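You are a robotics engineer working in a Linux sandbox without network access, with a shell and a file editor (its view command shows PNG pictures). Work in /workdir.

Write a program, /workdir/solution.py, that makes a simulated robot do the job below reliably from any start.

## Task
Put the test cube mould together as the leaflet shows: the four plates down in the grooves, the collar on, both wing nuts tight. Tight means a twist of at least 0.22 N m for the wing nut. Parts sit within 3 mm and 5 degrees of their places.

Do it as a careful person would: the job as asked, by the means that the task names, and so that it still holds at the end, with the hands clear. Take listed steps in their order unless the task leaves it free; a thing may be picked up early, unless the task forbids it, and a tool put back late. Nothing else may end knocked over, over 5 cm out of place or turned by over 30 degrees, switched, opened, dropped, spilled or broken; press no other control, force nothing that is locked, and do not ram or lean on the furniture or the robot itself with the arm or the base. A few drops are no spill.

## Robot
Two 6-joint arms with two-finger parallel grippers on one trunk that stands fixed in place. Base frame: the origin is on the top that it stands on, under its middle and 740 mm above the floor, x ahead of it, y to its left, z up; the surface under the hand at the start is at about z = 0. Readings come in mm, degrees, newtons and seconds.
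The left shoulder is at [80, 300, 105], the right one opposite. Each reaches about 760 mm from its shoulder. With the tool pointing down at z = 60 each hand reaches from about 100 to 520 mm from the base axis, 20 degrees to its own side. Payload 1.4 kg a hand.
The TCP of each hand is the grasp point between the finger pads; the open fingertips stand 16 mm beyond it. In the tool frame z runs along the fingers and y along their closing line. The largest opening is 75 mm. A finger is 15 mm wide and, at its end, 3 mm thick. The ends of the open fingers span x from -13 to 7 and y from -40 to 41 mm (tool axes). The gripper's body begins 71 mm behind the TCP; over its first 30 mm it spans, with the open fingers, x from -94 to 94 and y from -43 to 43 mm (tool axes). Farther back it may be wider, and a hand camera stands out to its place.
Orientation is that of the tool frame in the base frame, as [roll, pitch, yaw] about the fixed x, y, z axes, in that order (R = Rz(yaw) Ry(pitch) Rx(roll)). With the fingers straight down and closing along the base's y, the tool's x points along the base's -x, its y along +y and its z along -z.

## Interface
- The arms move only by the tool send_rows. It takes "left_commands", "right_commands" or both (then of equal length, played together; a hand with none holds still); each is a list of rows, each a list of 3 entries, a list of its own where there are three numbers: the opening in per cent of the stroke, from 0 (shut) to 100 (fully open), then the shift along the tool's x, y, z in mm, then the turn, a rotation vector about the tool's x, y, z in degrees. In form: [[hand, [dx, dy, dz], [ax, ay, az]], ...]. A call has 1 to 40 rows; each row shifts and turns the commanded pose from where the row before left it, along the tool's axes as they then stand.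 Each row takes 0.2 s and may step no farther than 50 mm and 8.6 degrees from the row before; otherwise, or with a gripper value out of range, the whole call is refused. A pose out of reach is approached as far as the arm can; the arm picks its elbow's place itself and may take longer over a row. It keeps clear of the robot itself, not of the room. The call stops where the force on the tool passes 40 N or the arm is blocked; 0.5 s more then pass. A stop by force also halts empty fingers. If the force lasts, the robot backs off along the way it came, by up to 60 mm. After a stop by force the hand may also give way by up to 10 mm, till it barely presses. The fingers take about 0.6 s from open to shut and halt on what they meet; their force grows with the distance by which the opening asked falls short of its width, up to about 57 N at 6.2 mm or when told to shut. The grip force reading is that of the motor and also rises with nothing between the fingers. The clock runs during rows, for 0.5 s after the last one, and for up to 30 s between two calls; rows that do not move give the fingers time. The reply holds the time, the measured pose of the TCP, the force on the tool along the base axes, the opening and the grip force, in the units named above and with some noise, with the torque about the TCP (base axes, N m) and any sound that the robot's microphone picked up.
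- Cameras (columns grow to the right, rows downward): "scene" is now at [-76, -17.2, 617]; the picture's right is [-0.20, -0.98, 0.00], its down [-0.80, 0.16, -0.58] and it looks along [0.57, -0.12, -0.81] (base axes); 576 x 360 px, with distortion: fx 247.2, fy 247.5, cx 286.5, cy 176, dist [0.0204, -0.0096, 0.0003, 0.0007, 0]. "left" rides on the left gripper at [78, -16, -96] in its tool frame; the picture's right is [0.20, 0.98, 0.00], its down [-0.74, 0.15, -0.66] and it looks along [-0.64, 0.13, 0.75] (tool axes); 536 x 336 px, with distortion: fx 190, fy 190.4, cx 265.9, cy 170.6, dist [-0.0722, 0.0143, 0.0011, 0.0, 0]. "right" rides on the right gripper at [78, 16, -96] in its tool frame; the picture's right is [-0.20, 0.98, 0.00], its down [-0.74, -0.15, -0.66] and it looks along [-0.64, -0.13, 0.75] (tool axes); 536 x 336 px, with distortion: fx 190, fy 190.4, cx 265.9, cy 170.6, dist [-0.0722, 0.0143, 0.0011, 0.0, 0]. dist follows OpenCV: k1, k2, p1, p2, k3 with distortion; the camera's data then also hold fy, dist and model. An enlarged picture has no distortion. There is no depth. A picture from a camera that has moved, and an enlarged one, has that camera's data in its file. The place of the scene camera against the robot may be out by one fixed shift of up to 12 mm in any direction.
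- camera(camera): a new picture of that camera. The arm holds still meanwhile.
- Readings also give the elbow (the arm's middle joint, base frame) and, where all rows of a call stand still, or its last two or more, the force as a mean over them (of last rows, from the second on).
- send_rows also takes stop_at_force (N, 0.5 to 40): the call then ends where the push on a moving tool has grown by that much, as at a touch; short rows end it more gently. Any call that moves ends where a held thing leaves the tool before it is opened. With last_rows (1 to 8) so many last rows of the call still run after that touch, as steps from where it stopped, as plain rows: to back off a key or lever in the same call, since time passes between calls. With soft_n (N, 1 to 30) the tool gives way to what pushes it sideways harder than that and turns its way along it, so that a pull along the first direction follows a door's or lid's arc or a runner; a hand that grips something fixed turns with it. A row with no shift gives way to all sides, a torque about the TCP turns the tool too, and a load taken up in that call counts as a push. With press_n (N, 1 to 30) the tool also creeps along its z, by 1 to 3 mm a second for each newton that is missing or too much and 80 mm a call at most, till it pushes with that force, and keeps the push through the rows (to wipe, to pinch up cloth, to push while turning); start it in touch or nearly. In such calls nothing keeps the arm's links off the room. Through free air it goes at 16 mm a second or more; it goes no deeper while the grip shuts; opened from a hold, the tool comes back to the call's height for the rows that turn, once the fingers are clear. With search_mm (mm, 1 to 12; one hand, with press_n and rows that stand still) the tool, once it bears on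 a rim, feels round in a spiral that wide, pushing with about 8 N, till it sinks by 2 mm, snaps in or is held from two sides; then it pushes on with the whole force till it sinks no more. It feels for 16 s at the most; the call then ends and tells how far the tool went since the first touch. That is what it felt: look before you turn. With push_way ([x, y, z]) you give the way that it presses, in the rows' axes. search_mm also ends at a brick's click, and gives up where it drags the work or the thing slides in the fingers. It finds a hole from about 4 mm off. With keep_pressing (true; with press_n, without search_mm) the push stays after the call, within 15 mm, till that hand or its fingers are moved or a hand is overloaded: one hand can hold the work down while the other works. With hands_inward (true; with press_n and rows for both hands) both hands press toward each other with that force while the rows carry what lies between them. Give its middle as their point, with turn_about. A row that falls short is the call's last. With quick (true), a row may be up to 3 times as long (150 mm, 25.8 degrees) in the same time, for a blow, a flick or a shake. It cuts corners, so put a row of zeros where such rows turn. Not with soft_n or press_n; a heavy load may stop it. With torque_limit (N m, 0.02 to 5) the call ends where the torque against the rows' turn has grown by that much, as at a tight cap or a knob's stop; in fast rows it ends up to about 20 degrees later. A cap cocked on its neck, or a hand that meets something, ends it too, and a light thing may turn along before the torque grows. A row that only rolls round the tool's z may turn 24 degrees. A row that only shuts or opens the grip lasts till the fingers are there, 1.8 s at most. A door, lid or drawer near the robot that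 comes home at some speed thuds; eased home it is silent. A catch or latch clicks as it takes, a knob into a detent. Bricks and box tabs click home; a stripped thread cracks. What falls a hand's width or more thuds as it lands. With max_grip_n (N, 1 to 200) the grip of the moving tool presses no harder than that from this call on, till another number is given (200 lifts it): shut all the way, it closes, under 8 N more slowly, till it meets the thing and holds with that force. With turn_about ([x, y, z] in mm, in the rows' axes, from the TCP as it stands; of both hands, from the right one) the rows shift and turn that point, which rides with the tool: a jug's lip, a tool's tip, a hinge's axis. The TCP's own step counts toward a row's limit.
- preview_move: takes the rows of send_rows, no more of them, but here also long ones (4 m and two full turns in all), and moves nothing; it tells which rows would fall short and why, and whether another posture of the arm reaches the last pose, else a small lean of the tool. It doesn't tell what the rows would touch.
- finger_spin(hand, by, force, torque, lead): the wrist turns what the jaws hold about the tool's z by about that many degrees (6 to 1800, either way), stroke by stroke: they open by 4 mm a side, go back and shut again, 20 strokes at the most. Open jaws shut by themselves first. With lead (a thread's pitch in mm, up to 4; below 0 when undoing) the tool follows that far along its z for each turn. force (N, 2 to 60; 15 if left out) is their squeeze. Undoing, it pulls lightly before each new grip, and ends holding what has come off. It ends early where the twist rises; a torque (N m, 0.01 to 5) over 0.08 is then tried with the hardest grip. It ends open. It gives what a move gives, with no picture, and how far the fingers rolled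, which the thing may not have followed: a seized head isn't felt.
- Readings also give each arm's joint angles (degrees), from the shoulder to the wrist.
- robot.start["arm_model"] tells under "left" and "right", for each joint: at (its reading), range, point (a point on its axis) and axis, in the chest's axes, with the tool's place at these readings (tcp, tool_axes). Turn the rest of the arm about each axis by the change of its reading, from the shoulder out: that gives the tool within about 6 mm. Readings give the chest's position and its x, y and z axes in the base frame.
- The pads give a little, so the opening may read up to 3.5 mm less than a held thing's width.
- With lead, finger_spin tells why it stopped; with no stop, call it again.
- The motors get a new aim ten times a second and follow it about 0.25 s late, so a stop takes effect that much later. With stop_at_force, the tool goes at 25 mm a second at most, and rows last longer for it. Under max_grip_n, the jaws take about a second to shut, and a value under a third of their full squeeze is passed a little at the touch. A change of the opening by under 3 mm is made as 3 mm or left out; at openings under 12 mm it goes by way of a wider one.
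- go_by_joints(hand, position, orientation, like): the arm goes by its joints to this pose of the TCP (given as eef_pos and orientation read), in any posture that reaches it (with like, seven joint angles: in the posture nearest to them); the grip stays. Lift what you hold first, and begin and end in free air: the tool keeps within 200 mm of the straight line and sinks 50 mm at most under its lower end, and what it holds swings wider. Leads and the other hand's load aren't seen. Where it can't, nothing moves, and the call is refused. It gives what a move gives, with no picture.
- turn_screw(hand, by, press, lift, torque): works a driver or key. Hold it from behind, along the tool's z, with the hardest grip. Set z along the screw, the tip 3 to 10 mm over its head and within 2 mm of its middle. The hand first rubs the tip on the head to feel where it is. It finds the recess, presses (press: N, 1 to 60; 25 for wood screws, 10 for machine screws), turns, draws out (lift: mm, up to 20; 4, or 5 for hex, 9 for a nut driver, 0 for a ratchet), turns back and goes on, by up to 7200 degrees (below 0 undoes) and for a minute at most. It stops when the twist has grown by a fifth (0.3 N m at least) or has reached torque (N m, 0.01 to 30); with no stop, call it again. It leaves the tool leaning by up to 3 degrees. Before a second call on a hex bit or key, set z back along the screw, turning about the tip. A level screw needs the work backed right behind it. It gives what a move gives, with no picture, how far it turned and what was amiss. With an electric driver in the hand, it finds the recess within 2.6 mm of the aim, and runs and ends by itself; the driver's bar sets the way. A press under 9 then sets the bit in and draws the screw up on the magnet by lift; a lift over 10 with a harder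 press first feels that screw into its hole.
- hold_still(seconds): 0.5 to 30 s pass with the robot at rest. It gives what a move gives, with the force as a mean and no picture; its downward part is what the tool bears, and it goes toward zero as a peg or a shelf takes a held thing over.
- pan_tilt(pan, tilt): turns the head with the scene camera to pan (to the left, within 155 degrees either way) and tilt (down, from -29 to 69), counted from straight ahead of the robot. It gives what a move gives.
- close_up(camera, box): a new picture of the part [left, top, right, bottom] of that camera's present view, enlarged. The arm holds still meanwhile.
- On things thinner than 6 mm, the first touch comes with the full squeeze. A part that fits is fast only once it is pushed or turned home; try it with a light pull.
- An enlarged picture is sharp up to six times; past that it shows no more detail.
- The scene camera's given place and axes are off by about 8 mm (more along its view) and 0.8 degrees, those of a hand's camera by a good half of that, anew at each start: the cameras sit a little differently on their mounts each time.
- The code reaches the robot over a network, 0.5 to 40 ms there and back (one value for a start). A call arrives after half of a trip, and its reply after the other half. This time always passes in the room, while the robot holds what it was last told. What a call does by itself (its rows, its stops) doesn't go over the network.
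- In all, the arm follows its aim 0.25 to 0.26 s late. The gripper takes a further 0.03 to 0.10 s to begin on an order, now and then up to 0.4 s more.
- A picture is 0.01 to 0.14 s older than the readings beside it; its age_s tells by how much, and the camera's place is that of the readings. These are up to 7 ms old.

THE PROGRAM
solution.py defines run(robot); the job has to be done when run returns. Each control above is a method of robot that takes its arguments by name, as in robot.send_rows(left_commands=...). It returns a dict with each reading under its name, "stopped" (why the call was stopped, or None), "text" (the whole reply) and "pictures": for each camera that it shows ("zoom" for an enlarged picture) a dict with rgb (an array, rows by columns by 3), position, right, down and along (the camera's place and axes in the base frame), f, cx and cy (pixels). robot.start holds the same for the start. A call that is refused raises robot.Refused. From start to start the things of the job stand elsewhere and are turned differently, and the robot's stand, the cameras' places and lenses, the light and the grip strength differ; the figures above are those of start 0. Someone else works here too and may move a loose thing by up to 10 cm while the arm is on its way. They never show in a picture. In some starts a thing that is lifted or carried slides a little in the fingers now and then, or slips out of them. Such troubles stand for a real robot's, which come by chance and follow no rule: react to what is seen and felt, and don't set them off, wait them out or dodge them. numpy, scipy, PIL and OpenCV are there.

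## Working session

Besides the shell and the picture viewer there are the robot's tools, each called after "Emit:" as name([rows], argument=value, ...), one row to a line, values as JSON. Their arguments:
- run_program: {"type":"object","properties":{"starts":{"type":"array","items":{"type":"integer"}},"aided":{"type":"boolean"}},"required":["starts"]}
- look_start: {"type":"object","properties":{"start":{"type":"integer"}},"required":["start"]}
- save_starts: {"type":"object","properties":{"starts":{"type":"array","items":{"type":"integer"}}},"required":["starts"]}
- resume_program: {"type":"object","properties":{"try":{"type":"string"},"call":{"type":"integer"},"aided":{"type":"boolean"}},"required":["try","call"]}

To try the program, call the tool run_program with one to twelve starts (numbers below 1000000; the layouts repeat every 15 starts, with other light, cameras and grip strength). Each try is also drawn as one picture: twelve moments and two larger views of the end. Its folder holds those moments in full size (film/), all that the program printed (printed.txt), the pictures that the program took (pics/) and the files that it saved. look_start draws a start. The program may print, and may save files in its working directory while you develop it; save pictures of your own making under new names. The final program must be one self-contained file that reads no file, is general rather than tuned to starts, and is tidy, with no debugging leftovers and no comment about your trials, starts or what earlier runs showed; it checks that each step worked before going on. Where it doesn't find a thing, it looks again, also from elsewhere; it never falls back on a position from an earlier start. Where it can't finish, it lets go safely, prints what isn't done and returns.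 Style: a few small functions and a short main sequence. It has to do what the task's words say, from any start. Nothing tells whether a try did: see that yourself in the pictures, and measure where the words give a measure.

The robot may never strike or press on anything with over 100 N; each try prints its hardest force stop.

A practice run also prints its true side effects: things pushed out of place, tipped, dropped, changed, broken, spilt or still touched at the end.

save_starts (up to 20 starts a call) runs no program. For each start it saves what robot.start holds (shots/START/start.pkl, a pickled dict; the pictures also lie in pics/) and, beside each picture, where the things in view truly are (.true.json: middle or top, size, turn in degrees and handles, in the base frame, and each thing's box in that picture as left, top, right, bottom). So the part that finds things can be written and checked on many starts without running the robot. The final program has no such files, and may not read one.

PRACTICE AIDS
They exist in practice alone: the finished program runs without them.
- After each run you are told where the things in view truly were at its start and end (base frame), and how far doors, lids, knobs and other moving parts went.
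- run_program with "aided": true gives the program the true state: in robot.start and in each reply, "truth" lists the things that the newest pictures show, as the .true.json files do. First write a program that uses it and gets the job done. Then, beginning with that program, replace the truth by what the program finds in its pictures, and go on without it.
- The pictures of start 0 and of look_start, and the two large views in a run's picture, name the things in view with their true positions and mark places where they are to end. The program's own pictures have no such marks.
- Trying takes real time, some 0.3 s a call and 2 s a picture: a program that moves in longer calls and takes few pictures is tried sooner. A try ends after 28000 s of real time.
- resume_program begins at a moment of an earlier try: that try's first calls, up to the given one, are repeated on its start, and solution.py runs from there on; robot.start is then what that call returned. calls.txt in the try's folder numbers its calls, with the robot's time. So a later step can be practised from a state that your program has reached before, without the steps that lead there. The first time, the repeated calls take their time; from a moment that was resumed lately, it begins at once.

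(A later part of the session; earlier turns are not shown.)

```bash
cd /workdir; sed -n 1,290p src/p8_handling.py
```

```text
# ---------------------------------------------------------------- taking, setting down, handing over, dragging

HOVER = 14  # the room that a hand or a part keeps before it goes down


def posture_costs(arm, tools, opening, obstacles, lift):
    """How awkward it is to have the tool at each of these poses, and lift higher; infinite where it cannot be."""
    low, high = arm.solve(tools), arm.solve(drawn_back(tools, lift))
    slack = np.minimum(arm.slack(low), arm.slack(high))
    costs, good = np.full(len(tools), np.inf), (slack > .5) & (np.abs(tools[:, 2, 1]) < .88)
    if good.any():
        parked = [post(264, 62, links(OTHER[arm.hand], PARKED)[1])]
        found = clearances(arm, np.r_[low[good], high[good]], hand_balls(arm.hand, opening), obstacles, parked, 20)
        floor, things, own = np.reshape(found, (3, 2, -1)).min(1)
        gaps = np.minimum(things, (own + 6) / 2.8)  # the robot's own idea of its body is known only roughly
        costs[good] = np.where((gaps > 0) & (floor > -1), np.maximum(7 - slack[good], 0)**2 / 8 + np.maximum(9 - gaps, 0)**2 / 14, np.inf)
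    return costs


def hold_costs(bench, thing, where, lift=None):
    """The cost of holding the thing at each of these poses, for each arm and grasp."""
    obstacles, lift = bench.obstacles(thing), thing.kind.depth + HOVER if lift is None else lift
    return np.array([g.cost / 2 + posture_costs(arm, where @ g.T, g.opening, obstacles, lift) for arm, g in product(bench.arms, thing.kind.grasps)])


def spots(bench, thing, turns, count=400):
    """Poses on the bench, clear of all else and well within its top: the thing is tilted as in one of the turns, and faces anywhere."""
    places = bench.chance.uniform(bench.ground.min_bound, bench.ground.max_bound, (20 * count, 2))
    places = level(places[bench.ground.find_simplex(places) >= 0], 0)
    found = poses(places, facing_anywhere(bench.chance, len(places)) * Rotation.from_matrix(bench.chance.choice(turns, len(places))[:, :3, :3]))
    found[:, 2, 3] = np.maximum(-thing.shape.lowest(found), 0)
    points = np.float32(apply(found, thing.shape.sample(60)))
    for obstacle in bench.obstacles(thing) + [post(105, 150, shift(x, y)) for x, y in ((60, -300), (0, 0), (60, 300))]:
        free = distance(points, obstacle).min(1) > 25
        found, points = found[free], points[free]
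    return found[:count]


def settled(thing, T):
    """The pose in which a thing comes to rest on the bench when it is let go at T."""
    T = levelled(T, T[:3, 3])
    T[2, 3] = max(T[2, 3] - thing.shape.lowest(T), 0)
    return T


def reach(bench, arm, T):
    q = arm.solve(T)
    if arm.slack(q) < -.5:
        raise Trouble(f'the {arm.hand} arm cannot reach that far')
    bench.travel(arm, q)


def take_bearings(bench, arm, thing):
    """Measures a thing anew; where the mould hides much of it, the mould instead."""
    mould, eye = bench.mould, arm.eye()[:3, 3]
    edges = apply(thing.T, thing.shape.points[thing.shape.visible(apply(inv(thing.T), eye))])
    bench.check(arm, thing if thing is mould or unhidden(edges, eye, [(mould.shape, mould.T)]).mean() > .65 else mould)


def approach(bench, arm, thing, hover, ahead, higher):
    """Brings the tool over a thing; hover gives the tool's pose from the thing's.

    On the way it looks from higher up and farther ahead, where the camera sees the near end of a long part.
    """
    T = hover(thing.level)
    views = [raised(arm, pose(share * ahead * unit(T[:3, 0] * (1, 1, 0))) @ T, higher) for share in (1, .6, 0)]
    gaps = bench.gaps(arm)
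    for q in [q for q in views if q is not None and gaps(q[None])[0] > 12][:1]:
        bench.travel(arm, q)
        take_bearings(bench, arm, thing)
    reach(bench, arm, hover(thing.level))
    take_bearings(bench, arm, thing)


def back_off(arm, opening, by):
    arm.grip(opening)
    arm.withdraw(drawn_back(arm.tool(), by))


def touch_down(arm, T, firmness=7):
    """Lowers the tool by small steps from a little over a pose, till it bears on something with so many N. Gives its last aim."""
    unloaded = arm.force[2]
    for aim in (shift(z=height) @ T for height in np.arange(2.5, -9, -1.5)):
        free, lag = arm.line(aim), -arm.miss(aim)[2]
        if not free or lag > 5 or lag > .7 and arm.force[2] - unloaded > firmness:
            break
    return aim


def take_hold(arm, grasp, T, depth, floor=-99):
    """Goes down and shuts the fingers on a part at T, on its floor if that is near. Tells whether they have it as they should."""
    goal = T @ grasp.T
    spare = hand_shape(grasp.opening).lowest(goal) - floor
    short = shift(z=max(6 - spare, 0)) @ goal
    arm.settle(drawn_back(goal, depth + 4), 1.2, 3)
    unloaded = arm.force[2]
    caught = arm.line(short, stop_at_force=22) and norm(arm.miss(short)[:3]) < 7
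    if caught:
        if arm.force[2] - unloaded < 7:
            arm.settle(short, 1, 2)
            if spare < 6:
                touch_down(arm, shift(z=-spare) @ goal)
        arm.grip(0)
        caught = not arm.stopped and -5 < arm.width - grasp.width < 1.5
    if not caught:
        back_off(arm, grasp.opening, depth + HOVER)
    return caught


def take(bench, arm, thing, grasp):
    kind = thing.kind
    thing.tries[arm, grasp] += 1
    arm.grip(grasp.opening)
    approach(bench, arm, thing, lambda T: drawn_back(T @ grasp.T, kind.depth + HOVER), max(kind.length / 2 - 60, 0), 50)
    if not take_hold(arm, grasp, thing.level, kind.depth, thing.shape.lowest(thing.T)):
        bench.lose(thing)
        raise Trouble(f'the {kind.name} was not caught')
    bench.drop(thing)
    off = difference(inv(arm.tool()) @ thing.level, inv(grasp.T), TOUCH)
    arm.held, arm.grasp, arm.hold = thing, grasp, nudge(inv(grasp.T), off * (1, 0, 1, 0, 1, 0), TOUCH)


def pick(bench, arm, thing, grasp):
    bench.park(bench.other(arm))
    take(bench, arm, thing, grasp)
    arm.withdraw(drawn_back(arm.tool(), thing.kind.depth + HOVER))
    look_at_held(bench, arm, roll=norm(rotvec(inv(thing.T) @ thing.level)) * (thing.kind is NUT))


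def look_at_held(bench, arm, margin=12, roll=0):
    """Measures how the part sits in the fingers, where it may have stayed, slid down or been knocked. Gives the view."""
    kind, loose = arm.held.kind, 1 + arm.held.kind.wobble
    view = bench.view(arm, apply(arm.tool() @ arm.hold, kind.shape.points), margin)
    tool = arm.tool()
    still = spread_of((.5, .3, .5, .3 * loose, .6 * loose, .4 * loose), tool) + spread_of((0, 0, 0, 0, 0, roll), tool @ arm.hold)
    slid = still + spread_of((.8, 0, .8, 0, 2 * loose, 0), tool) + spread_along((drawn_back(tool, 5) - tool)[:3, 3])
    knocked = still + spread_of((4, .4, 4, .4 * loose, 5 * loose, .6 * loose), tool)
    fits = [best_fit(view, kind.shape, bench.cover(arm, arm.held), [tool @ arm.hold], spread) for spread in (still, slid, knocked)]
    fit = fits[np.argmax([fit.score - doubt(fit.surprise) - odds * loose for fit, odds in zip(fits, (0, .035, .1))])]
    if fit.score < .3:
        raise Trouble(f'the {kind.name} does not show in the fingers')
    arm.hold = inv(tool) @ fit.T
    return view


def release(bench, arm, T, against=None):
    """Lets go of the part, which should then rest at T, lifts the hand off it and looks at it."""
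    thing, arm.held = arm.held, None
    thing.T = T
    bench.add(thing, thing.resting(1.5, 1 + thing.kind.wobble), against)
    back_off(arm, arm.grasp.opening, thing.kind.depth + HOVER)
    if T[2, 2] > .9:
        bench.check(arm, thing)
    else:
        bench.lose(thing)


def carrying(arm, T):
    """The tool's poses that bring the held part to one pose or many, or a little over them if the fingers would meet the bench."""
    tools = T @ inv(arm.hold)
    tools[..., 2, 3] += np.clip(-hand_shape(arm.grasp.opening).lowest(tools), 0, 8)
    return tools


def set_down(bench, arm, T):
    reach(bench, arm, shift(z=arm.held.kind.depth + HOVER) @ carrying(arm, T))
    look_at_held(bench, arm)
    arm.settle(shift(z=6) @ carrying(arm, T), 1, 3)
    touch_down(arm, carrying(arm, T), 5)
    release(bench, arm, settled(arm.held, T))


def put_away(bench, arm):
    """Sets the held part down at the nearest handy spot, in any way in which it will rest."""
    thing = arm.held
    rests = spots(bench, thing, np.r_[thing.kind.rests, [levelled(thing.T, thing.middle)]], 1500)
    costs = posture_costs(arm, carrying(arm, rests), arm.grasp.opening, bench.obstacles(), thing.kind.depth + HOVER)
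    if np.isinf(costs).all():
        raise Trouble(f'no place found to set the {thing.kind.name} down')
    set_down(bench, arm, rests[(costs + norm(rests[:, :2, 3] - arm.tool()[:2, 3], axis=1) / 100).argmin()])


def hand_over(bench, giver, T, grasp):
    """Holds the part out at T, for the other hand to take with this grasp."""
    thing, taker = giver.held, bench.other(giver)
    bench.park(taker)
    reach(bench, giver, T @ inv(giver.hold))
    look_at_held(bench, giver)
    thing.T = giver.tool() @ giver.hold
    bench.add(thing, spread_of((2, 2, 2, 1, 1, 1)))
    try:
        take(bench, taker, thing, grasp)
    finally:
        bench.drop(thing)
        giver.hold = inv(giver.tool()) @ thing.T
    giver.held = None
    giver.grip(giver.grasp.opening)
    giver.withdraw(giver.tool() @ shift(z=-50))
    look_at_held(bench, taker)


def drags(bench, thing, count=4000):
    """Ways to slide a part by pressing shut fingers on its top: poses of the tool, and shifts in which the part meets nothing."""
    chance, corners, obstacles = bench.chance, thing.shape.corners, bench.obstacles(thing)
    tops = apply(thing.T, chance.uniform(corners.min(0), corners.max(0), (10 * count, 3)))
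    for offset in [(0, 0, 1), (0, 0, -1)] + list(level(arc(0, 0, 2.5, 0, 270, 4), -2.5)):
        tops = tops[thing.shape.contains(apply(inv(thing.T), tops + offset)) == (offset[2] < 0)]
    if not len(tops):
        raise Trouble(f'no way found to move the {thing.kind.name}')
    tilts = Rotation.from_euler('y', chance.uniform(190, 225, (count, 1)), degrees=True)
    tools = poses(0, facing_anywhere(chance, count) * tilts * facing_anywhere(chance, count))
    tips = apply(tools, hand_shape(0).corners)
    tools[:, :3, 3] = chance.choice(tops[tops[:, 2] > tops[:, 2].max() - 4], count) - tips[np.arange(count), tips[..., 2].argmin(1)]
    moves = poses(facing_anywhere(chance, count).apply((1, 0, 0)) * chance.uniform(25, 160, (count, 1)), Rotation.identity(count))
    points = apply(thing.T, thing.shape.sample(40))
    swept = np.float32(points + np.linspace(0, 1, 12)[:, None, None, None] * moves[:, None, :3, 3])
    free = bench.ground.find_simplex(thing.middle[:2] + moves[:, :2, 3]) >= 0
    for obstacle in obstacles + FEET + MAST + list(PEDESTALS.values()):
        gap = distance(points, obstacle).min()
        if gap < 170:
            free[free] = distance(swept[:, free], obstacle).min((0, 2)) > min(gap - 1, 8)
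    return tools[free], moves[free]


def drag(bench, thing, onward):
    """Slides a part that cannot be taken where it lies to where it can; onward is the cost of going on from each hold."""
    (tools, moves), obstacles = drags(bench, thing), bench.obstacles(thing)
    costs = np.array([sum(posture_costs(arm, T, 0, obstacles, 25) for T in (tools, moves @ tools)) for arm in bench.arms])
    good = np.argsort(costs.min(0))[:200]
    costs = costs[:, good] + (hold_costs(bench, thing, moves[good] @ thing.level) + onward[:, None]).min(0) + norm(moves[good, :3, 3], axis=1) / 60
    if np.isinf(costs).all():
        bench.lose(thing)
        raise Trouble(f'no way found to move the {thing.kind.name}')
    hand, k = np.unravel_index(costs.argmin(), costs.shape)
    arm, press, move = bench.arms[hand], inv(thing.level) @ tools[good[k]], moves[good[k]]
    bench.park(bench.other(arm))
    arm.grip(0)
    approach(bench, arm, thing, lambda T: shift(z=25) @ T @ press, 0, 50)
    arm.settle(shift(z=6) @ thing.level @ press, 1, 3)
    T = touch_down(arm, thing.level @ press, 14)
    thing.T = move @ thing.T
    bench.lose(thing)
    arm.line(move @ T, 4)
    arm.withdraw(shift(z=40) @ arm.tool())


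def recover(bench):
    """After a move that went wrong: opens a hand that has lost its part, and lifts the empty hands clear."""
    for arm in bench.arms:
        with suppress(Trouble):
            if arm.slipped:
                thing, arm.slipped = arm.slipped, None
                thing.T = arm.tool() @ arm.hold
                bench.lose(thing)
                arm.grip(arm.grasp.opening)
            higher = raised(arm, arm.tool(), 70)
            if higher is not None and not arm.held and arm.tool()[2, 3] < 160:
                bench.travel(arm, higher)


# ---------------------------------------------------------------- putting a part in its place

SWAY = 1.8  # how far a part is swayed to find its way in


class Fitting:
    """How the parts of one kind go onto the mould.

    Each seat takes a part in so many ways round, and the part first meets the mould entry mm above its seat.
    """

    def __init__(self, kind, seats, ways, entry):
        self.kind, self.seats, self.entry = kind, seats, entry
        self.ways = [turn(z=360 * k / ways) for k in range(ways)]

    def astray(self, x, y, end, z=0):
        """The pose against its seat of a part that is shifted, and turned so far that its ends move by end."""
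        return shift(x, y, z) @ turn(z=np.degrees(2 * end / self.kind.length))


def held_against(arm, seat):
    return inv(seat) @ arm.tool() @ arm.hold


def sight(bench, arm, place):
    """Measures the held part and the mould in one picture. Gives the pose in which the place shows there."""
    mould, view = bench.mould, look_at_held(bench, arm, 30)
    spread = bench.estimate.expect(arm, mould)[1] + spread_of((1, 1, 1, .2, .2, .3))
    fit = best_fit(view, mould.shape, bench.cover(arm, mould), [mould.T], spread)
    if fit.score < .3:
```

```bash
cd /workdir; sed -n 291,507p src/p8_handling.py; cat src/p9_task.py
```

```text
        bench.check(arm, mould)
        return mould.T @ place
    return fit.T @ place


def correct_depth(arm, seat, height):
    """A picture hardly tells how far off a small part is. Corrects that by the height at which it bears on the mould."""
    now = held_against(arm, seat)
    ray, leeway = unit(now[:3, 3] - (inv(seat) @ arm.eye())[:3, 3]), 100 / arm.held.kind.length
    along = (height - now[2, 3]) * ray[2] * leeway**2 / ((ray[2] * leeway)**2 + .6**2)
    if abs(along) < 3 * leeway:
        arm.hold = inv(arm.tool()) @ seat @ pose(along * ray) @ now


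def corner_first(arm, fitting, seat):
    """Feeds a plate into its grooves: one corner goes down between the sides and outward into a groove, then the other end follows."""
    # row, pitch, how far out and how deep that corner is, sway along the sides, sway about the upright
    keys = np.array([(0, 11, 21, -4, 0, 0), (1, 11, 21, 5.5, 0, 0), (6, 11, 25, 5.5, 2.5, 0), (35, 11, 29.5, 5.5, 2.5, 0), (41, 7, 30, 4.5, 0, 3),
                     (56, 0, 29.5, 4, 0, 4), (74, 0, 27, 4.5, 0, 3), (79, 0, 27, 7.5, 0, 0)])
    rows = np.arange(80)
    steps = np.transpose([np.interp(rows, keys[:, 0], key) for key in keys.T[1:]] + [np.sin(rows * np.pi / 4.5)])
    ways = [[shift(end * out, sway * wave, fitting.entry - deep) @ turn(z=yaw * wave) @ turn(y=end * pitch) @ shift(x=-27 * end)
             for pitch, out, deep, sway, yaw, wave in steps] for end in (-1, 1)]
    postures = max(arm.solve(seat @ ways @ inv(arm.hold)), key=lambda q: arm.slack(q).min())
    for q in postures[:2]:
        arm.settle(arm.tool(q), 1, 2)
    arm.follow(postures[2:])


def work_down(arm, fitting, seat, until):
    """Sways the held part and lowers it, a few mm at a time, till it is that low or sinks no more. Tells whether it is that low."""
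    now, before = held_against(arm, seat)[2, 3], np.inf
    while until < now < before - 1:
        ways = [fitting.astray(SWAY * np.sin(6 * a) * np.cos(1.2 * a), SWAY * np.sin(6 * a) * np.sin(1.2 * a), SWAY / 2 * np.sin(4 * a), now - .6 * a)
                for a in np.linspace(0, 2 * np.pi, 37)[1:]]
        arm.follow(arm.solve(seat @ ways @ inv(arm.hold)))
        before, now = now, held_against(arm, seat)[2, 3]
    return now <= until


def push_home(arm, fitting, seat):
    """Takes a part that has found its way in all the way down. Tells whether it got there."""
    now = held_against(arm, seat)
    seat = seat @ shift(*now[:2, 3]) @ turn(z=rotvec(now)[2])
    arm.line(seat @ shift(z=-2) @ inv(arm.hold), 3, stop_at_force=25)
    work_down(arm, fitting, seat, 2)
    return held_against(arm, seat)[2, 3] < 4


def insert(bench, arm, fitting, place):
    """Lowers the held part into its place on the mould, aiming a little elsewhere after each miss, and lets go."""
    mould, up, entered = bench.mould, shift(z=fitting.entry + 7), 0
    arm.held.tries[arm, arm.grasp] += 1
    bench.park(bench.other(arm))
    approach(bench, arm, mould, lambda T: T @ place @ shift(z=fitting.entry + HOVER) @ inv(arm.hold), 70, 25)
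    look_at_held(bench, arm)
    for misses in range(9):
        arm.settle(mould.T @ place @ up @ inv(arm.hold), 1.2, 3)
        seat = sight(bench, arm, place) @ fitting.astray(*bench.chance.normal(size=3) * min(misses / 5, 1.2) * (1, 1, .5))
        if fitting.kind is PLATE:
            corner_first(arm, fitting, seat)
        else:
            arm.settle(seat @ shift(z=fitting.entry + 3.5) @ inv(arm.hold), .8, 2)
        inside = work_down(arm, fitting, seat, fitting.entry - 6) and fitting.entry > 0
        entered += inside
        home = inside and (push_home(arm, fitting, seat) or entered > 1)
        if not home:
            seen = sight(bench, arm, place)
            correct_depth(arm, seen, fitting.entry)
            home = norm(held_against(arm, seen)[:3, 3] * (1, 1, .6)) < 1.5
        if home:
            arm.held.sure = fitting.kind is not PLATE or entered < 2
            return release(bench, arm, mould.T @ place, mould)
        arm.withdraw(shift(z=fitting.entry + 8 - held_against(arm, seat)[2, 3]) @ arm.tool())
        if misses % 3 == 2:
            bench.check(arm, mould)
    raise Trouble(f'the {fitting.kind.name} does not go in')


# ---------------------------------------------------------------- planning the moves

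RELAY, HANDOVER, DRAG = 8, 12, 45  # what these moves cost


@lru_cache(None)
def meetings(kind):
    """For each hold of arm and grasp on a part, the holds of the other arm that leave it room."""
    left, right = ([(apply(g.T, b[:, :3]), b[:, 3]) for g in kind.grasps for b in [hand_balls(hand, g.opening)]] for hand in MIRROR)
    apart = np.array([[(cdist(a, b) - ra[:, None] - rb).min() > 6 for b, rb in right] for a, ra in left])
    return np.block([[apart & False, apart], [apart.T, apart & False]])


def relay_poses(bench, thing):
    """Poses in which the part could be let go on the bench, and poses in which it could be held out to the other hand."""
    tilts = np.c_[bench.chance.normal(0, 25, 99), bench.chance.uniform(-65, 65, 99)]
    airs = spots(bench, thing, poses(0, Rotation.from_euler('yx', tilts, degrees=True)), 3000)
    airs[:, 2, 3] += bench.chance.uniform(50, 130, len(airs))
    between = norm(np.abs(airs[:, :2, 3]) - (60, -300), axis=1) < 560
    return spots(bench, thing, thing.kind.rests), airs[between][:400 * (thing.kind in (SIDE, PLATE))]


def plan(bench, thing, fitting, places, relays):
    """The next move on a part's best way to one of the places: the cost of that way, the move, and its arguments.

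    With relays, the way may lead over the bench or through the other hand.
    """
    holds, goals = list(product(bench.arms, thing.kind.grasps)), bench.mould.level @ places
    rests, airs = relay_poses(bench, thing) if relays else (goals[:0], goals[:0])
    targets, a, b = np.r_[goals, rests, airs], len(goals), len(goals) + len(rests)
    lifts = HOVER + np.where(np.arange(len(targets)) < a, fitting.entry, thing.kind.depth)
    put = hold_costs(bench, thing, targets, lifts)
    again = hold_costs(bench, thing, np.reshape([settled(thing, T) for T in rests], rests.shape)) + RELAY + 8 * (1 - rests[:, 2, 2])
    weariness, after = np.array([thing.weariness(*hold) for hold in holds]), np.full(put.shape, np.inf)
    after[:, :a] = np.where([grasp.seats for _, grasp in holds], weariness, np.inf)[:, None]
    for _ in range(1 + 3 * relays):
        onward = (put + after).min(1)
        taking = put[:, b:] + onward[:, None] + HANDOVER
        after[:, a:b] = (again + onward[:, None]).min(0)
        if len(airs):
            after[:, b:] = [taking[others].min(0, initial=np.inf) for others in meetings(thing.kind)]
    for arm in bench.arms:
        if arm.held is thing:
            k = np.argmin([np.abs(grasp.T - inv(arm.hold))[:3].sum(0) @ (20, 20, 20, 1) + 999 * (other is not arm) for other, grasp in holds])
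            costs = posture_costs(arm, carrying(arm, targets), arm.grasp.opening, bench.obstacles(), lifts) + after[k]
            j = costs.argmin()
            if costs[j] == np.inf:
                return np.inf, put_away, arm
            if j < b:
                return (costs[j], insert, arm, fitting, places[j]) if j < a else (costs[j], set_down, arm, targets[j])
            return costs[j], hand_over, arm, targets[j], holds[np.where(meetings(thing.kind)[k], taking[:, j - b], np.inf).argmin()][1]
    costs = hold_costs(bench, thing, thing.level[None])[:, 0] + weariness + onward
    arm, grasp = holds[costs.argmin()]
    return (costs.min(), pick, arm, thing, grasp) if costs.min() < DRAG else (DRAG, drag, thing, onward)


# ---------------------------------------------------------------- turning a nut

PITCH = 1.25
NUT_START = STUD_TOP - 1.5  # where a nut rests on the end of its stud
TIGHT = .45  # N m
NUT_LIFT = 24
TURNING_LEANS = (0, -13, 13, -26, -39, -50)
TURNING_GRASPS = grasps(HUB, TURNING_LEANS, 16, 18) + grasps(WING_TIPS, TURNING_LEANS, NUT_SPAN, 18, 1.5)


def screwed(T, angles):
    return np.array([T @ shift(z=-PITCH * angle / 360) @ turn(z=-angle) for angle in angles])


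def free_turn(arm, T, grasp, obstacles):
    """How far the arm can screw a nut down from T with this grasp."""
    angles = np.arange(0, 226, 7.5)
    tools = screwed(T, angles) @ grasp.T
    good = posture_costs(arm, tools, grasp.opening, obstacles, NUT_LIFT) < 8
    good &= arm.slack(arm.solve(tools)) > 3.5
    return angles[np.logical_and.accumulate(good)].max(initial=0)


def screw(arm, T, angle, step, limit):
    """Screws the gripped nut down from T. Tells how far it turned, and whether the twist ended that."""
    start = arm.tool()
    angles = np.linspace(0, angle, int(angle / step) + 2)[1:]
    free = arm.follow(arm.solve(screwed(T, angles) @ inv(T) @ start), torque_limit=limit)
    return (-rotvec(inv(T) @ arm.tool() @ inv(start) @ T)[2] + 45) % 360 - 45, not free


def on_stud(mould, nut, z):
    """The pose of a nut against the mould: turned as it was seen, but straight on its stud, at height z."""
    seen = inv(mould.T) @ nut.T
    return shift(np.sign(seen[0, 3]) * STUD_X, 0, z) @ turn(z=np.degrees(np.arctan2(seen[1, 0], seen[0, 0])))


def look_at_nut(bench, arm, nut):
    """Checks that a nut is on its stud, and about as far down as its turns tell."""
    mould = bench.mould
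    bench.check(arm, mould)
    nut.T = mould.T @ nut.place
    bench.estimate.reset(nut, spread_of((.4, .4, 1.5, 1, 1, 15)), mould)
    bench.check(arm, nut)
    off = (inv(mould.T @ nut.place) @ nut.T)[:3, 3]
    if norm(off[:2]) > 4:
        nut.place = None
        raise Trouble('the nut is off its stud')
    nut.place = on_stud(mould, nut, min(nut.place[2, 3] + off[2] * (abs(off[2]) > 2.5), NUT_START))


def stroke(bench, nut, most, step):
    """Takes hold of a nut on its stud and turns it as far as one grip goes. Tells how far, and whether the twist ended that."""
    obstacles, T = bench.obstacles(nut), bench.mould.T @ nut.place
    options = [(min(free_turn(arm, T, grasp, obstacles), most), arm, grasp) for arm in bench.arms for grasp in TURNING_GRASPS]
    merits = [angle * (1 - .15 * grasp.cost) * (1 - norm(arm.tool()[:2, 3] - T[:2, 3]) / 2000) / (1 + nut.weariness(arm, grasp) / 3)
              for angle, arm, grasp in options]
    angle, arm, grasp = options[np.argmax(merits)]
    if not angle:
        raise Trouble('the nut is out of reach')
    nut.tries[arm, grasp] += 1
    bench.park(bench.other(arm))
    arm.grip(grasp.opening)
    reach(bench, arm, shift(z=NUT_LIFT) @ T @ grasp.T)
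    look_at_nut(bench, arm, nut)
    T = bench.mould.T @ nut.place
    angle = min(free_turn(arm, T, grasp, obstacles), most)
    if not angle:
        return 0, False
    if not take_hold(arm, grasp, T, NUT_LIFT - 6):
        raise Trouble('the nut was not caught')
    try:
        turned, stuck = screw(arm, T, angle, step, TIGHT)
        nut.place = screwed(nut.place, [turned])[0]
        if arm.width < grasp.width - 6:
            raise Trouble('the fingers slid off the nut')
    finally:
        back_off(arm, grasp.opening, NUT_LIFT)
    nut.tries[arm, grasp] -= 1
    return turned, stuck


# ---------------------------------------------------------------- the job

FITTINGS = (Fitting(SIDE, [shift(0, -PIN_Y, FLOOR), shift(0, PIN_Y, FLOOR) @ HALF_TURN], 1, PIN_TOP - FLOOR),
            Fitting(PLATE, [shift(x, 0, FLOOR) @ turn(z=90) for x in GROOVES], 2, WALL_TOP - FLOOR),
            Fitting(COLLAR, [shift(z=WALL_TOP)], 2, STUD_TOP - COLLAR_TOP + 7),
            Fitting(NUT, [shift(x, 0, NUT_START) for x in (-STUD_X, STUD_X)], 24, 0))


def next_move(bench, fitting, seats):
    """Pairs the loose parts with the seats, and plans for the part that has been begun on, or else for the handiest."""
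    held = [arm.held for arm in bench.arms if arm.held]
    loose = held + [thing for thing in bench.all(fitting.kind) if thing.place is None]
    places = [[seat @ way for way in fitting.ways] for seat in seats]
    direct = [[plan(bench, thing, fitting, ways, False) for ways in places] for thing in loose]
    costs = np.minimum([[way[0] for way in row] for row in direct], 2 * RELAY)
    i, j = min(zip(*linear_sum_assignment(costs)), key=lambda pair: (pair[0] >= len(held), not loose[pair[0]].tries, costs[pair]))
    return direct[i][j] if costs[i, j] < RELAY + 2 else plan(bench, loose[i], fitting, places[j], True)


def sits_in(bench, thing, fitting, seat):
    """Whether a part was last seen in this seat; for a nut, whether it is on that stud."""
    seen = inv(bench.mould.T @ seat) @ thing.T
    if fitting.kind is NUT:
        return norm(seen[:2, 3]) < 4 and abs(seen[2, 3] + 3) < 8 and seen[2, 2] > .95
    return norm(seen[:3, 3]) < 2.5 and min(norm(rotvec(seen @ way)) for way in fitting.ways) < 3


def run_down(bench, nut):
    """Turns a nut on toward the collar, but not onto it: one nut alone would lever it up. Tells whether it is there."""
    if nut.place is None:
        nut.place, nut.tries = on_stud(bench.mould, nut, NUT_START), Counter()
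    left = (nut.place[2, 3] - COLLAR_TOP - .2) / PITCH * 360
    turned, stuck = stroke(bench, nut, left, 7.5) if left > 30 else (0, False)
    if stuck and left > 1000:
        raise Trouble('the nut jams')
    return stuck or turned > left - 30


def fill(bench, fitting, seats):
    """Makes the next move with the parts of one kind, and strikes off the seat of a part that is home. Tells whether all are."""
    for thing in bench.all(fitting.kind):
        if thing.place is not None:
            thing.T = bench.mould.T @ thing.place
        for k in [k for k, seat in enumerate(seats) if sits_in(bench, thing, fitting, seat)]:
            if fitting.kind is not NUT:
                bench.build_in(thing, seats.pop(k))
            elif run_down(bench, thing):
                del seats[k]
            return not seats
    _, move, *arguments = next_move(bench, fitting, seats)
    move(bench, *arguments)
    return False


def tighten(bench):
    """Gives one of the nuts a part of a turn, taking them in turns. Tells whether both have twice refused to go further."""
    nuts = bench.all(NUT)
    for nut in nuts:
        if nut.place is None:
            nut.place = on_stud(bench.mould, nut, COLLAR_TOP)
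    nut = min(nuts, key=lambda nut: (nut.stalls, -nut.place[2, 3]))
    nut.stalls = nut.stalls + 1 if stroke(bench, nut, 60, 2)[1] else 0
    return all(nut.stalls > 1 for nut in nuts)


def persist(bench, step, *arguments):
    """Repeats a step till it tells that its work is done, and takes the work up again after what goes wrong."""
    failures = 0
    for _ in range(200):
        try:
            for thing in sorted(bench.lost, key=lambda thing: thing is not bench.mould):
                hunt(bench, thing)
            if step(bench, *arguments):
                return
        except (Trouble, bench.robot.Refused) as trouble:
            print('Once more:', trouble)
            recover(bench)
            failures += 1
            if failures > 15:
                break
    raise Trouble('too much has gone wrong')


def clear_hands(bench):
    """Sets down what is still held, and takes both arms up and away."""
    for arm in bench.arms * 3:
        try:
            if arm.held:
                put_away(bench, arm)
            bench.park(arm)
        except (Trouble, bench.robot.Refused) as trouble:
            print(f'The {arm.hand} hand is not clear yet:', trouble)
            recover(bench)


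def run(robot):
    bench = Bench(robot)
    empty = {fitting: list(fitting.seats) for fitting in FITTINGS}
    try:
        bench.survey()
        for fitting, seats in empty.items():
            persist(bench, fill, fitting, seats)
        persist(bench, tighten)
        print('The mould is together and both nuts are tight.')
    except (Trouble, robot.Refused) as trouble:
        undone = [f'{len(seats)} x {fitting.kind.name}' for fitting, seats in empty.items() if seats]
        print(f'Giving up: {trouble}. Not done:', ', '.join(undone + ['tightening the nuts']))
    clear_hands(bench)
```

```bash
cd /workdir; cat exp/feas.py; echo ------; cat exp/debug.py; echo -----; cat exp/res.py; echo -----; cat exp/load.py; echo ----; cat build.sh over.sh show.sh; cat exp/t2.py
```

```text
exec(open('exp/load.py').read())
def upgrade(b):
    b.__dict__.setdefault('built',[('metal',POSTS,np.eye(4))])
    for t in b.all(RACK): t.shape=RACK_BODY
    return b
def simulate(b,todo=None):
    "ideal execution of the planner's moves"
    out=[]
    for fitting,seats in todo or [(f,list(f.seats)) for f in FITTINGS]:
        for step in range(24):
            if not seats: break
            cost,move,*a=next_move(b,fitting,seats)
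            if move is pick:
                arm,t,g=a; t.tries[arm,g]+=1; b.drop(t); arm.held,arm.grasp,arm.hold=t,g,inv(g.T)
                tl=t.level@g.T
                out.append(f'{t.kind.name}:{arm.hand[0]}g{t.kind.grasps.index(g)}/{np.degrees(np.arccos(-tl[2,2].clip(-1,1))):.0f}°[{cost:.0f}]')
            elif move is insert:
                arm,_,place=a; t=arm.held; arm.held=None; k=int(np.argmin([norm(s[:3,3]-place[:3,3]) for s in seats]))
                if fitting.kind is NUT: t.place=seats.pop(k); t.T=b.mould.T@place; b.things.append(t)
                else: b.build_in(t,seats.pop(k))
                out.append(f'in[{cost:.0f}]')
            elif move is set_down:
                arm,T=a; t=arm.held; arm.held=None; t.T=settled(t,T); b.things.append(t); out.append(f'DOWN{np.degrees(np.arccos(T[2,2].clip(-1,1))):.0f}')
            elif move is hand_over:
                arm,T,g=a; o=b.other(arm); o.held,o.grasp,o.hold=arm.held,g,inv(g.T); arm.held=None; out.append(f'HANDOVER{fmt(T)}')
            elif move is drag:
                t,onward=a
                (tools,moves),obstacles=drags(b,t),b.obstacles(t)
                costs=np.array([sum(posture_costs(arm,T,0,obstacles,25) for T in (tools,moves@tools)) for arm in b.arms])
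                good=np.argsort(costs.min(0))[:200]
                costs=costs[:,good]+(hold_costs(b,t,moves[good]@t.level)+onward[:,None]).min(0)+norm(moves[good,:3,3],axis=1)/60
                h,k=np.unravel_index(costs.argmin(),costs.shape)
                out.append(f'DRAG {t.kind.name} {moves[good[k]][:2,3].round()} n={np.isfinite(costs).sum()} [{costs.min():.0f}]')
                if np.isinf(costs.min()): return out+['FAIL']
                t.T=moves[good[k]]@t.T
            else: return out+['FAIL '+move.__name__]
    return out
if __name__=='__main__' and len(sys.argv)>1:
  for s in sys.argv[1:]:
    t0=time.time(); b=upgrade(loadstate(f'025_start{s}/states/*_side2.pkl' if '/' not in s else s))
    print(s,' '.join(simulate(b)),f'{time.time()-t0:.0f}s',flush=True)
------


# ---------------------------------------------------------------- DEBUG LAYER (practice only)
import time as _time, pickle as _pickle, os as _os, traceback as _tb, io as _io, builtins as _bi
np.set_printoptions(precision=1, suppress=True, linewidth=200)
_LOG = open('dbg.txt', 'w'); _N = [0]; _CALLS = [0]; _T = [0.]
_os.makedirs('fits', exist_ok=True); _os.makedirs('states', exist_ok=True)
def dbg(*a):
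    _bi.print(f'[{_CALLS[0]} t{_T[0]:.0f}]', *a, file=_LOG, flush=True)
def print(*a):
    dbg('PRINT', *a)
    if not str(a[0]).startswith('Once'): _bi.print(*a)
def fmt(T):
    r = Rotation.from_matrix(T[:3, :3]).as_euler('xyz', degrees=True)
    return f'({T[0,3]:.1f},{T[1,3]:.1f},{T[2,3]:.1f}|{r[0]:.1f},{r[1]:.1f},{r[2]:.1f})'
def draw(view, shape, T, others, im=None, colour=(255, 0, 255)):
    if im is None: im = cv2.resize(view.rgb, None, fx=2, fy=2, interpolation=cv2.INTER_CUBIC)
    for u, v in view.project(apply(T, shape.points[seen_edges(view, shape, T, others)])) * 2 + .5:
        cv2.circle(im, (int(u * 8), int(v * 8)), 6, colour, -1, cv2.LINE_AA, 3)
    return im
_best_fit = best_fit; _LASTVIEW = [None, None]
def best_fit(view, shape, others, guesses, spread, *a, **k):
    t0 = _time.time(); fit = _best_fit(view, shape, others, guesses, spread, *a, **k); _N[0] += 1
    name = next((kind.name for kind in KINDS if kind.shape is shape), 'mould' if len(shape.solids) > 7 else 'jaws')
    dbg(f'fit#{_N[0]} {name} sc={fit.score:.2f} su={fit.surprise:.0f} {fmt(fit.T)} d={getattr(fit, "drift", None)} sig={np.sqrt(np.diag(spread))} {_time.time()-t0:.1f}s')
    _pickle.dump(dict(views=[dict(rgb=cv2.imencode('.jpg', v.rgb, [1, 95, cv2.IMWRITE_JPEG_SAMPLING_FACTOR, cv2.IMWRITE_JPEG_SAMPLING_FACTOR_444])[1], f=v.f, cx=v.centre[0], cy=v.centre[1], T=v.T, own=[(s.solids, T) for s, T in v.own]) for v in [view]],
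                      shape=([np.float32(s) for s in shape.solids], shape.rims, name), others=[([np.float32(x) for x in s.solids], T) for s, T in others], guesses=guesses, spread=spread, a=a, k=k, T=fit.T), open(f'fits/{_N[0]:03d}.pkl', 'wb'))
    return fit
def _wrap(cls, name, show):
    f = getattr(cls, name)
    def g(self, *a, **k):
        r = f(self, *a, **k)
        s = show(self, r, *a, **k)
        if s: dbg(s)
        return r
    setattr(cls, name, g)
_wrap(Arm, 'find_fingers', lambda s, r: f'fingers {s.hand} {r} {s.mount_error}')
_wrap(Arm, 'swing', lambda s, r, c: f'swing {s.hand} n={len(c)} to {c[-1]} miss {s.posture() - c[-1]}')
_wrap(Arm, 'settle', lambda s, r, T, *a, **k: f'settle {s.hand} {fmt(T)} miss {difference(s.tool(), T, apply(T, TOUCH))}')
_wrap(Arm, 'line', lambda s, r, T, *a, **k: f'  line {s.hand} {k or ""} miss {difference(s.tool(), T, apply(T, TOUCH))} F={np.array(_LAST[0].get(s.hand + "_ft_force"))} w={s.width} {s.stopped or ""}')
_wrap(Arm, 'grip', lambda s, r, o: f'grip {s.hand} {o} -> {s.width} force {_LAST[0].get(s.hand + "_gripper_force")}')
_wrap(Bench, 'candidates', lambda s, r, arm, view, kind, *a: f'cand {kind.name} ' + ' '.join(fmt(T) for T in r[:4]) if r else '')
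_wrap(Bench, 'survey', lambda s, r: 'SURVEY ' + ' '.join(f'{t.kind.name}{t.middle.round()}' for t in s.things))
def _show(a):
    return fmt(a) if isinstance(a, np.ndarray) and a.shape == (4, 4) else a.hand if isinstance(a, Arm) else f'{a.kind.name}{fmt(a.T)}' if isinstance(a, Thing) else \
        next((f'g{k.grasps.index(a)}' for k in KINDS if a in k.grasps), 'g?') if isinstance(a, Grasp) else f'{a:.1f}' if isinstance(a, float) else getattr(a, '__name__', '')
_next_move = next_move
def next_move(*a):
    t0 = _time.time(); r = _next_move(*a); dbg('PLAN', *map(_show, r), f'{_time.time()-t0:.1f}s'); return r
def _trace(name):
    f = globals()[name]
    def g(*a, **k):
        dbg(name.upper(), *map(_show, a)); t0 = _time.time(); r = f(*a, **k)
        if name in ('hunt', 'inspect', 'face', 'rummage'): dbg(name, 'gives', f'{r[0].score:.2f} {fmt(r[0].T)}' if isinstance(r, tuple) else _show(r), f'{_time.time()-t0:.1f}s')
        return r
    g.__name__ = name; globals()[name] = g
for _n in ('hunt', 'release', 'put_away'): _trace(_n)
_traces = traces
def traces(*a): r = _traces(*a); dbg('traces', a[1].hand, *[c[0, :2].round() for c in r][:12]); return r
_verdict = Inquest.verdict
def verdict(self, twin):
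    t0 = _time.time(); r = _verdict(self, twin); _N[0] += 1
    dbg(f'VERDICT#{_N[0]} at {self.centres[0]} merit {r[0]:.2f} score {r[1].score:.2f} {fmt(r[1].T)} mid {apply(r[1].T, self.shape.middle)} {_time.time()-t0:.1f}s')
    _pickle.dump(dict(views=[dict(rgb=cv2.imencode('.jpg', v.rgb, [1, 95, cv2.IMWRITE_JPEG_SAMPLING_FACTOR, cv2.IMWRITE_JPEG_SAMPLING_FACTOR_444])[1], f=v.f, cx=v.centre[0], cy=v.centre[1], T=v.T, own=[(s.solids, T) for s, T in v.own], like=np.int8(t.likeness * 100)) for t in self.testimonies for v in [t.view]],
                      shape=([], [], next(k.name for k in KINDS if k.shape is self.shape)), others=[([np.float32(x) for x in s.solids], T) for s, T in self.others], centres=self.centres, T=r[1].T), open(f'fits/{_N[0]:03d}.pkl', 'wb'))
    return r
Inquest.verdict = verdict
_corner_first = corner_first
def corner_first(arm, fitting, seat):
    f = arm.follow
    def g(q, **k):
        if len(q) < 70 or not SPLIT: return f(q, **k)
        tr = []
        for a, b in zip(SPLIT, SPLIT[1:]):
            r = f(q[a:b], rest=0, **k); tr.append(np.r_[six(held_against(arm, seat)), np.array(_LAST[0].get(arm.hand + '_ft_force')) @ seat[:3, :3]])
        dbg('corner trace\n', np.array(tr)); return r
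    arm.follow = g
    try: _corner_first(arm, fitting, seat)
    finally: del arm.follow
    dbg('CORNER', six(held_against(arm, seat)) - (0, 0, fitting.entry, 0, 0, 0))
SPLIT = (0, 38, 78)
_Trouble_init = Trouble.__init__
def _ti(self, *a): dbg('TROUBLE', *a); _Trouble_init(self, *a)
Trouble.__init__ = _ti
_look_at_held = look_at_held
def look_at_held(bench, arm, *a, **k):
    h = arm.hold; r = _look_at_held(bench, arm, *a, **k); dbg('held moved', difference(arm.hold, h, TOUCH), 'w', arm.width); return r
def six(P): return np.r_[P[:3, 3], rotvec(P)]
_work_down = work_down
def work_down(arm, fitting, seat, until):
    f = arm.follow; tr = []
    def show(): tr.append(six(held_against(arm, seat)) - (0, 0, fitting.entry, 0, 0, 0))
    def g(*a, **k): r = f(*a, **k); show(); return r
    show(); arm.follow = g
    try: r = _work_down(arm, fitting, seat, until)
    finally: del arm.follow
    dbg(f'WORK {fitting.kind.name} to {until} {r} z={np.array(tr)[:, 2]} first={tr[0]} last={tr[-1]}'); return r
_sight = sight
def sight(bench, arm, place):
    r = _sight(bench, arm, place); dbg('SIGHT', six(held_against(arm, r)), 'ekf', six(held_against(arm, bench.mould.T @ place))); return r
_correct_depth = correct_depth
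def correct_depth(arm, seat, height):
    _correct_depth(arm, seat, height); dbg('DEPTH', six(held_against(arm, seat)))
_look_at_nut = look_at_nut
def look_at_nut(bench, arm, nut):
    p = nut.place; _look_at_nut(bench, arm, nut); dbg(f'NUT {p[0, 3]:.0f} gap {p[2, 3] - 78:.2f} off', six(inv(bench.mould.T @ p) @ nut.T), _TRUTH[0])
_screw = screw
def screw(arm, T, angle, step, limit):
    tw = lambda: _LAST[0].get(arm.hand + '_ft_torque'); t = tw(); z = arm.tool()[2, 3]; r = _screw(arm, T, angle, step, limit)
    dbg(f'SCREW {arm.hand} {fmt(T)} want {angle} step {step} -> {r[0]:.1f} {r[1]} twist {t} -> {tw()} dz {arm.tool()[2, 3] - z:.1f} w {arm.width} F={np.array(_LAST[0].get(arm.hand + "_ft_force"))}'); return r
_notches = notches
def notches(*a): r = _notches(*a); dbg(f'notch {r:.2f}'); return r
_OBS = []
_absorb = Estimate.absorb
def absorb(self, arm, thing, fit):
    _OBS.append(dict(n=_N[0], hand=arm.hand, read=arm.read_pose, mount=pose(arm.mount_error) @ arm.mount, eye=arm.eye(), T=fit.T, info=fit.information, kind=thing.kind.name, id=id(thing), cal=arm.calibration.copy(),
                     about=apply(fit.T, thing.shape.middle), score=fit.score, held=arm.held and arm.held.kind.name, way=arm.way))
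    _pickle.dump(_OBS, open('obs.pkl', 'wb')); _absorb(self, arm, thing, fit)
Estimate.absorb = absorb
TIME_CAP = 4200; _LAST = [{}]; _TRUTH = ['']
class _Robot:
    def __init__(self, robot): self._r, self.start, self.Refused = robot, robot.start, robot.Refused
    def __getattr__(self, name):
        def call(**k):
            _CALLS[0] += 1
            if _T[0] > TIME_CAP: raise RuntimeError('time cap')
            try: r = getattr(self._r, name)(**k)
            except self.Refused as e:
                dbg('REFUSED', name, e); raise
            if r.get('truth'): _TRUTH[0] = [(t['name'][:4], t['centre'][2], t['yaw']) for t in r['truth'] if ('nut' in t['name'] or 'collar' in t['name']) and t['centre'][2] > 30]
            if 'time' in r: _T[0] = r['time']; _LAST[0] = r
            if r.get('stopped'): dbg('STOPPED', name, r['stopped'])
            extra = [l for l in r['text'].split('\n') if l and not l.startswith(('time:', 'left_', 'right_', 'chest', 'head')) and 'joints allow' not in l and l != r.get('stopped')]
            if name != 'close_up' and extra: dbg('   text:', name, ' | '.join(extra)[:300])
            return r
        return call
_Bench_init = Bench.__init__; _B = []
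def _init(self, robot): _B.append(self); _Bench_init(self, robot)
Bench.__init__ = _init
# ---- saved states, for resume_program
def _named():
    d = {c.__name__: c for c in (Arm, Bench, Thing, Estimate, Shape)}
    d.update({f'turning{i}': g for i, g in enumerate(TURNING_GRASPS)})
    for kind in KINDS:
        d['kind' + kind.name] = kind; d['shape' + kind.name] = kind.shape
        d.update({f'grasp{kind.name}{i}': g for i, g in enumerate(kind.grasps)})
    return d
class _P(_pickle.Pickler):
    def persistent_id(self, o):
        if isinstance(o, _Robot): return 'robot'
        if callable(o) and getattr(o, '__name__', '') == 'g': return 'robot'
        if isinstance(o, np.ndarray) and o.dtype == np.uint8 and o.ndim == 3: return ('rgb', o.shape)
        return self.ids.get(id(o))
class _U(_pickle.Unpickler):
    def persistent_load(self, k): return np.zeros(k[1], np.uint8) if isinstance(k, tuple) else self.names[k]
def _save(bench, name, seats, tag=''):
    with open(f'states/{_CALLS[0]:04d}_{name}{len(seats)}{tag}.pkl', 'wb') as f:
        p = _P(f); p.ids = {id(v): k for k, v in _named().items()}; p.dump((bench, name, seats, _N[0], _CALLS[0]))
_fill, _tighten = fill, tighten
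def fill(bench, fitting, seats):
    _save(bench, fitting.kind.name, seats)
    n = len(seats); r = _fill(bench, fitting, seats)
    if len(seats) < n: dbg('HOME', fitting.kind.name)
    return r
def tighten(bench):
    _save(bench, 'tighten', []); return _tighten(bench)
_hunt = hunt
def hunt(bench, thing):
    _save(bench, _STAGE[0], _STAGE[1], 'R'); _hunt(bench, thing)
_touch_down = touch_down
def touch_down(arm, T, *a):
    r = _touch_down(arm, T, *a); dbg('TOUCH aim', r[2, 3] - T[2, 3], 'at', round(arm.tool()[2, 3] - T[2, 3], 1)); return r
_persist = persist; _STAGE = ['', []]
def persist(bench, step, *a):
    _STAGE[:] = (a[0].kind.name, a[1]) if a else ('tighten', []); _persist(bench, step, *a)
def _resume(robot, path):
    u = _U(open(path(robot), 'rb')); u.names = dict(_named(), robot=robot)
    bench, name, left, _N[0], _CALLS[0] = u.load(); _B.append(bench)
    if 'built' not in bench.__dict__:
        upto = [f.kind.name for f in FITTINGS].index(name)
        bench.built = [('metal', POSTS, np.eye(4))] + [(f.kind.colour, f.kind.shape, s) for k, f in enumerate(FITTINGS[:min(upto + 1, 3)]) for s in f.seats
                                                       if k < upto or not any(np.allclose(s, l) for l in left)]
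    for a in bench.arms:
        for k, v in dict(in_step=True, slipped=None, angles=inverse(a.hand, a.read_pose)).items(): a.__dict__.setdefault(k, v)
        a.read(a.read_pose)
    for t in bench.things + bench.lost + [a.held for a in bench.arms if a.held]:
        for k, v in Thing(t.kind).__dict__.items(): t.__dict__.setdefault(k, v)
        if not isinstance(t.tries, Counter): t.tries = Counter()
    bench.robot = robot
    if '_prepare' in globals(): _prepare(robot, bench)
    names = [f.kind.name for f in FITTINGS] + ['tighten']
    try:
        for fitting in FITTINGS[names.index(name):]:
            persist(bench, fill, fitting, left if fitting.kind.name == name else list(fitting.seats))
            if fitting.kind.name in globals().get('STOP_AFTER', ()): raise Trouble('end of test')
        persist(bench, tighten); print('done')
    except Trouble as t: print('Giving up:', t)
    clear_hands(bench)
_run = run
def run(robot):
    t0 = _time.time()
    try: _resume(_Robot(robot), RESUME) if 'RESUME' in globals() else _run(_Robot(robot))
    except Exception:
        dbg(_tb.format_exc()); _bi.print(_tb.format_exc().split('\n')[-2])
    for t in _B[0].things: dbg('thing', t.kind.name, t.middle, fmt(t.T))
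    for a in _B[0].arms: dbg('cal', a.hand, a.calibration, 'gap', a.friction * 10)
    dbg(f'real {_time.time()-t0:.0f}s')
-----
# resume cases, keyed on the robot's time: state file, kind lost, its place before, where it fell
CASES = {293: ('025_start5/states/0100_side1.pkl', 'side', (442, 669), (274, 288)),
         420: ('025_start11/states/0156_plate4.pkl', 'plate', (238, -120), (400, 0)),
         }
def _prepare(robot, bench):
    for a in bench.arms:
        a.take(robot.start); a.aim, a.in_step = a.read_pose, False; a.opening = a.width
    _, name, was, fell = _case(robot)
    if name:
        t = min((t for t in bench.things if t.kind.name == name), key=lambda t: norm(t.middle[:2] - was))
        t.T = shift(*(fell - t.middle[:2])) @ t.T; bench.lose(t); t.tries[None, None] = 0
def _case(robot): return CASES[min(CASES, key=lambda t: abs(t - robot.start['time']))]
RESUME = lambda robot: '/workdir/runs/' + _case(robot)[0]
-----
from dev import *
import glob,time,sys,os
for f in sorted(glob.glob('/workdir/src/p[1-9]_*.py'))+['/workdir/exp/layouts.py']: exec(open(f).read())
np.set_printoptions(precision=2,suppress=True,linewidth=200)
def fmt(T):
    r = Rotation.from_matrix(T[:3, :3]).as_euler('xyz', degrees=True)
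    return f'({T[0,3]:.1f},{T[1,3]:.1f},{T[2,3]:.1f}|{r[0]:.1f},{r[1]:.1f},{r[2]:.1f})'
def loadfit(run,n):
    d=pickle.load(open(f'/workdir/runs/{run}/fits/{n:03d}.pkl','rb'))
    mk=lambda L:[(Shape(s,spacing=99),T) for s,T in L]
    d['likes']=[v.get('like') for v in d['views']]
    d['views']=[View(dict(v,rgb=cv2.imdecode(v['rgb'],1)),v['T'],mk(v['own'])) for v in d['views']]
    d['others']=mk(d['others']); name=d['shape'][2]; d['name']=name
    d['shape']=next((k.shape for k in KINDS if k.name==name),None) or Shape(*d['shape'][:2])
    return d
def draw(view, shape, T, others=[], im=None, colour=(255, 0, 255)):
    if im is None: im = cv2.resize(view.rgb, None, fx=2, fy=2, interpolation=cv2.INTER_CUBIC)
    for u, v in view.project(apply(T, shape.points[seen_edges(view, shape, T, others)])) * 2 + .5:
        cv2.circle(im, (int(u * 8), int(v * 8)), 6, colour, -1, cv2.LINE_AA, 3)
    return im
def loadstate(path):
    d = {c.__name__: c for c in (Arm, Bench, Thing, Estimate, Shape)}
    d.update({f'turning{i}': g for i, g in enumerate(TURNING_GRASPS)})
    for kind in KINDS:
        d['kind' + kind.name] = kind; d['shape' + kind.name] = kind.shape
        d.update({f'grasp{kind.name}{i}': g for i, g in enumerate(kind.grasps)})
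    d['robot']=None
    class U(pickle.Unpickler):
        def persistent_load(self, k): return np.zeros(k[1], np.uint8) if isinstance(k, tuple) else d.get(k)
    b=U(open(sorted(glob.glob('/workdir/runs/'+path))[0],'rb')).load()[0]
    for t in b.things+b.lost+[a.held for a in b.arms if a.held]:
        for k, v in Thing(t.kind).__dict__.items(): t.__dict__.setdefault(k, v)
        if not isinstance(t.tries,Counter): t.tries=Counter()
    return b
----
#!/bin/bash
# build.sh            -> final solution; build.sh dbg [extra files appended after the debug layer]
cd /workdir
if [ "$1" = dbg ]; then shift; cat src/p[1-9]_*.py exp/debug.py "$@" > solution.py; else cat src/p[1-9]_*.py > solution.py; fi
python3 -c "import ast;ast.parse(open('/workdir/solution.py').read())" && wc -l solution.py
#!/bin/bash
# over.sh RUNPREFIX : troubles and homes per start
for d in /workdir/runs/$1_start*; do echo "== $(basename $d) $(grep real $d/dbg.txt | tail -1)"; grep -E "PRINT|HOME|Traceback" $d/dbg.txt | sed -E 's/ t[0-9]+\]/]/; s/PRINT Once more: //; s/HOME /+/' | cut -c1-70 | tr '\n' ' '; echo; done
#!/bin/bash
# show.sh RUN FROMCALL TOCALL [grep -v pattern]
awk -v a=$2 -v b=$3 '{n=substr($1,2)+0} /^\[/ && n>=a && n<=b' /workdir/runs/$1/dbg.txt | grep -Ev " cand |\] thing |${4:-zzzz}" | sed -E 's/ sig=\[[^]]*\]//; s/ [0-9.]+s$//; s/  +/ /g; s/\[ /[/g; s/ \]/]/g' | cut -c1-170
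exec(open('exp/load.py').read())
b=loadstate('031_start69/states/0519_*')
t=b.lost[0]; b.lost=[]; b.things.append(t)
print(fmt(t.T),fmt(t.level),t.shape.lowest(t.T),dict(t.tries).values())
hc=hold_costs(b,t,t.level[None])[:,0]
for k,(arm,g) in enumerate(product(b.arms,NUT.grasps)):
    T=t.level@g.T
    tilt=np.degrees(np.arccos(-T[2,2]))
    if tilt<50: print(arm.hand,k%len(NUT.grasps),f'tilt {tilt:.0f} lowest {hand_shape(g.opening).lowest(T):.1f} cost {hc[k]:.1f} slack {arm.slack(arm.solve(T)):.1f}')
```

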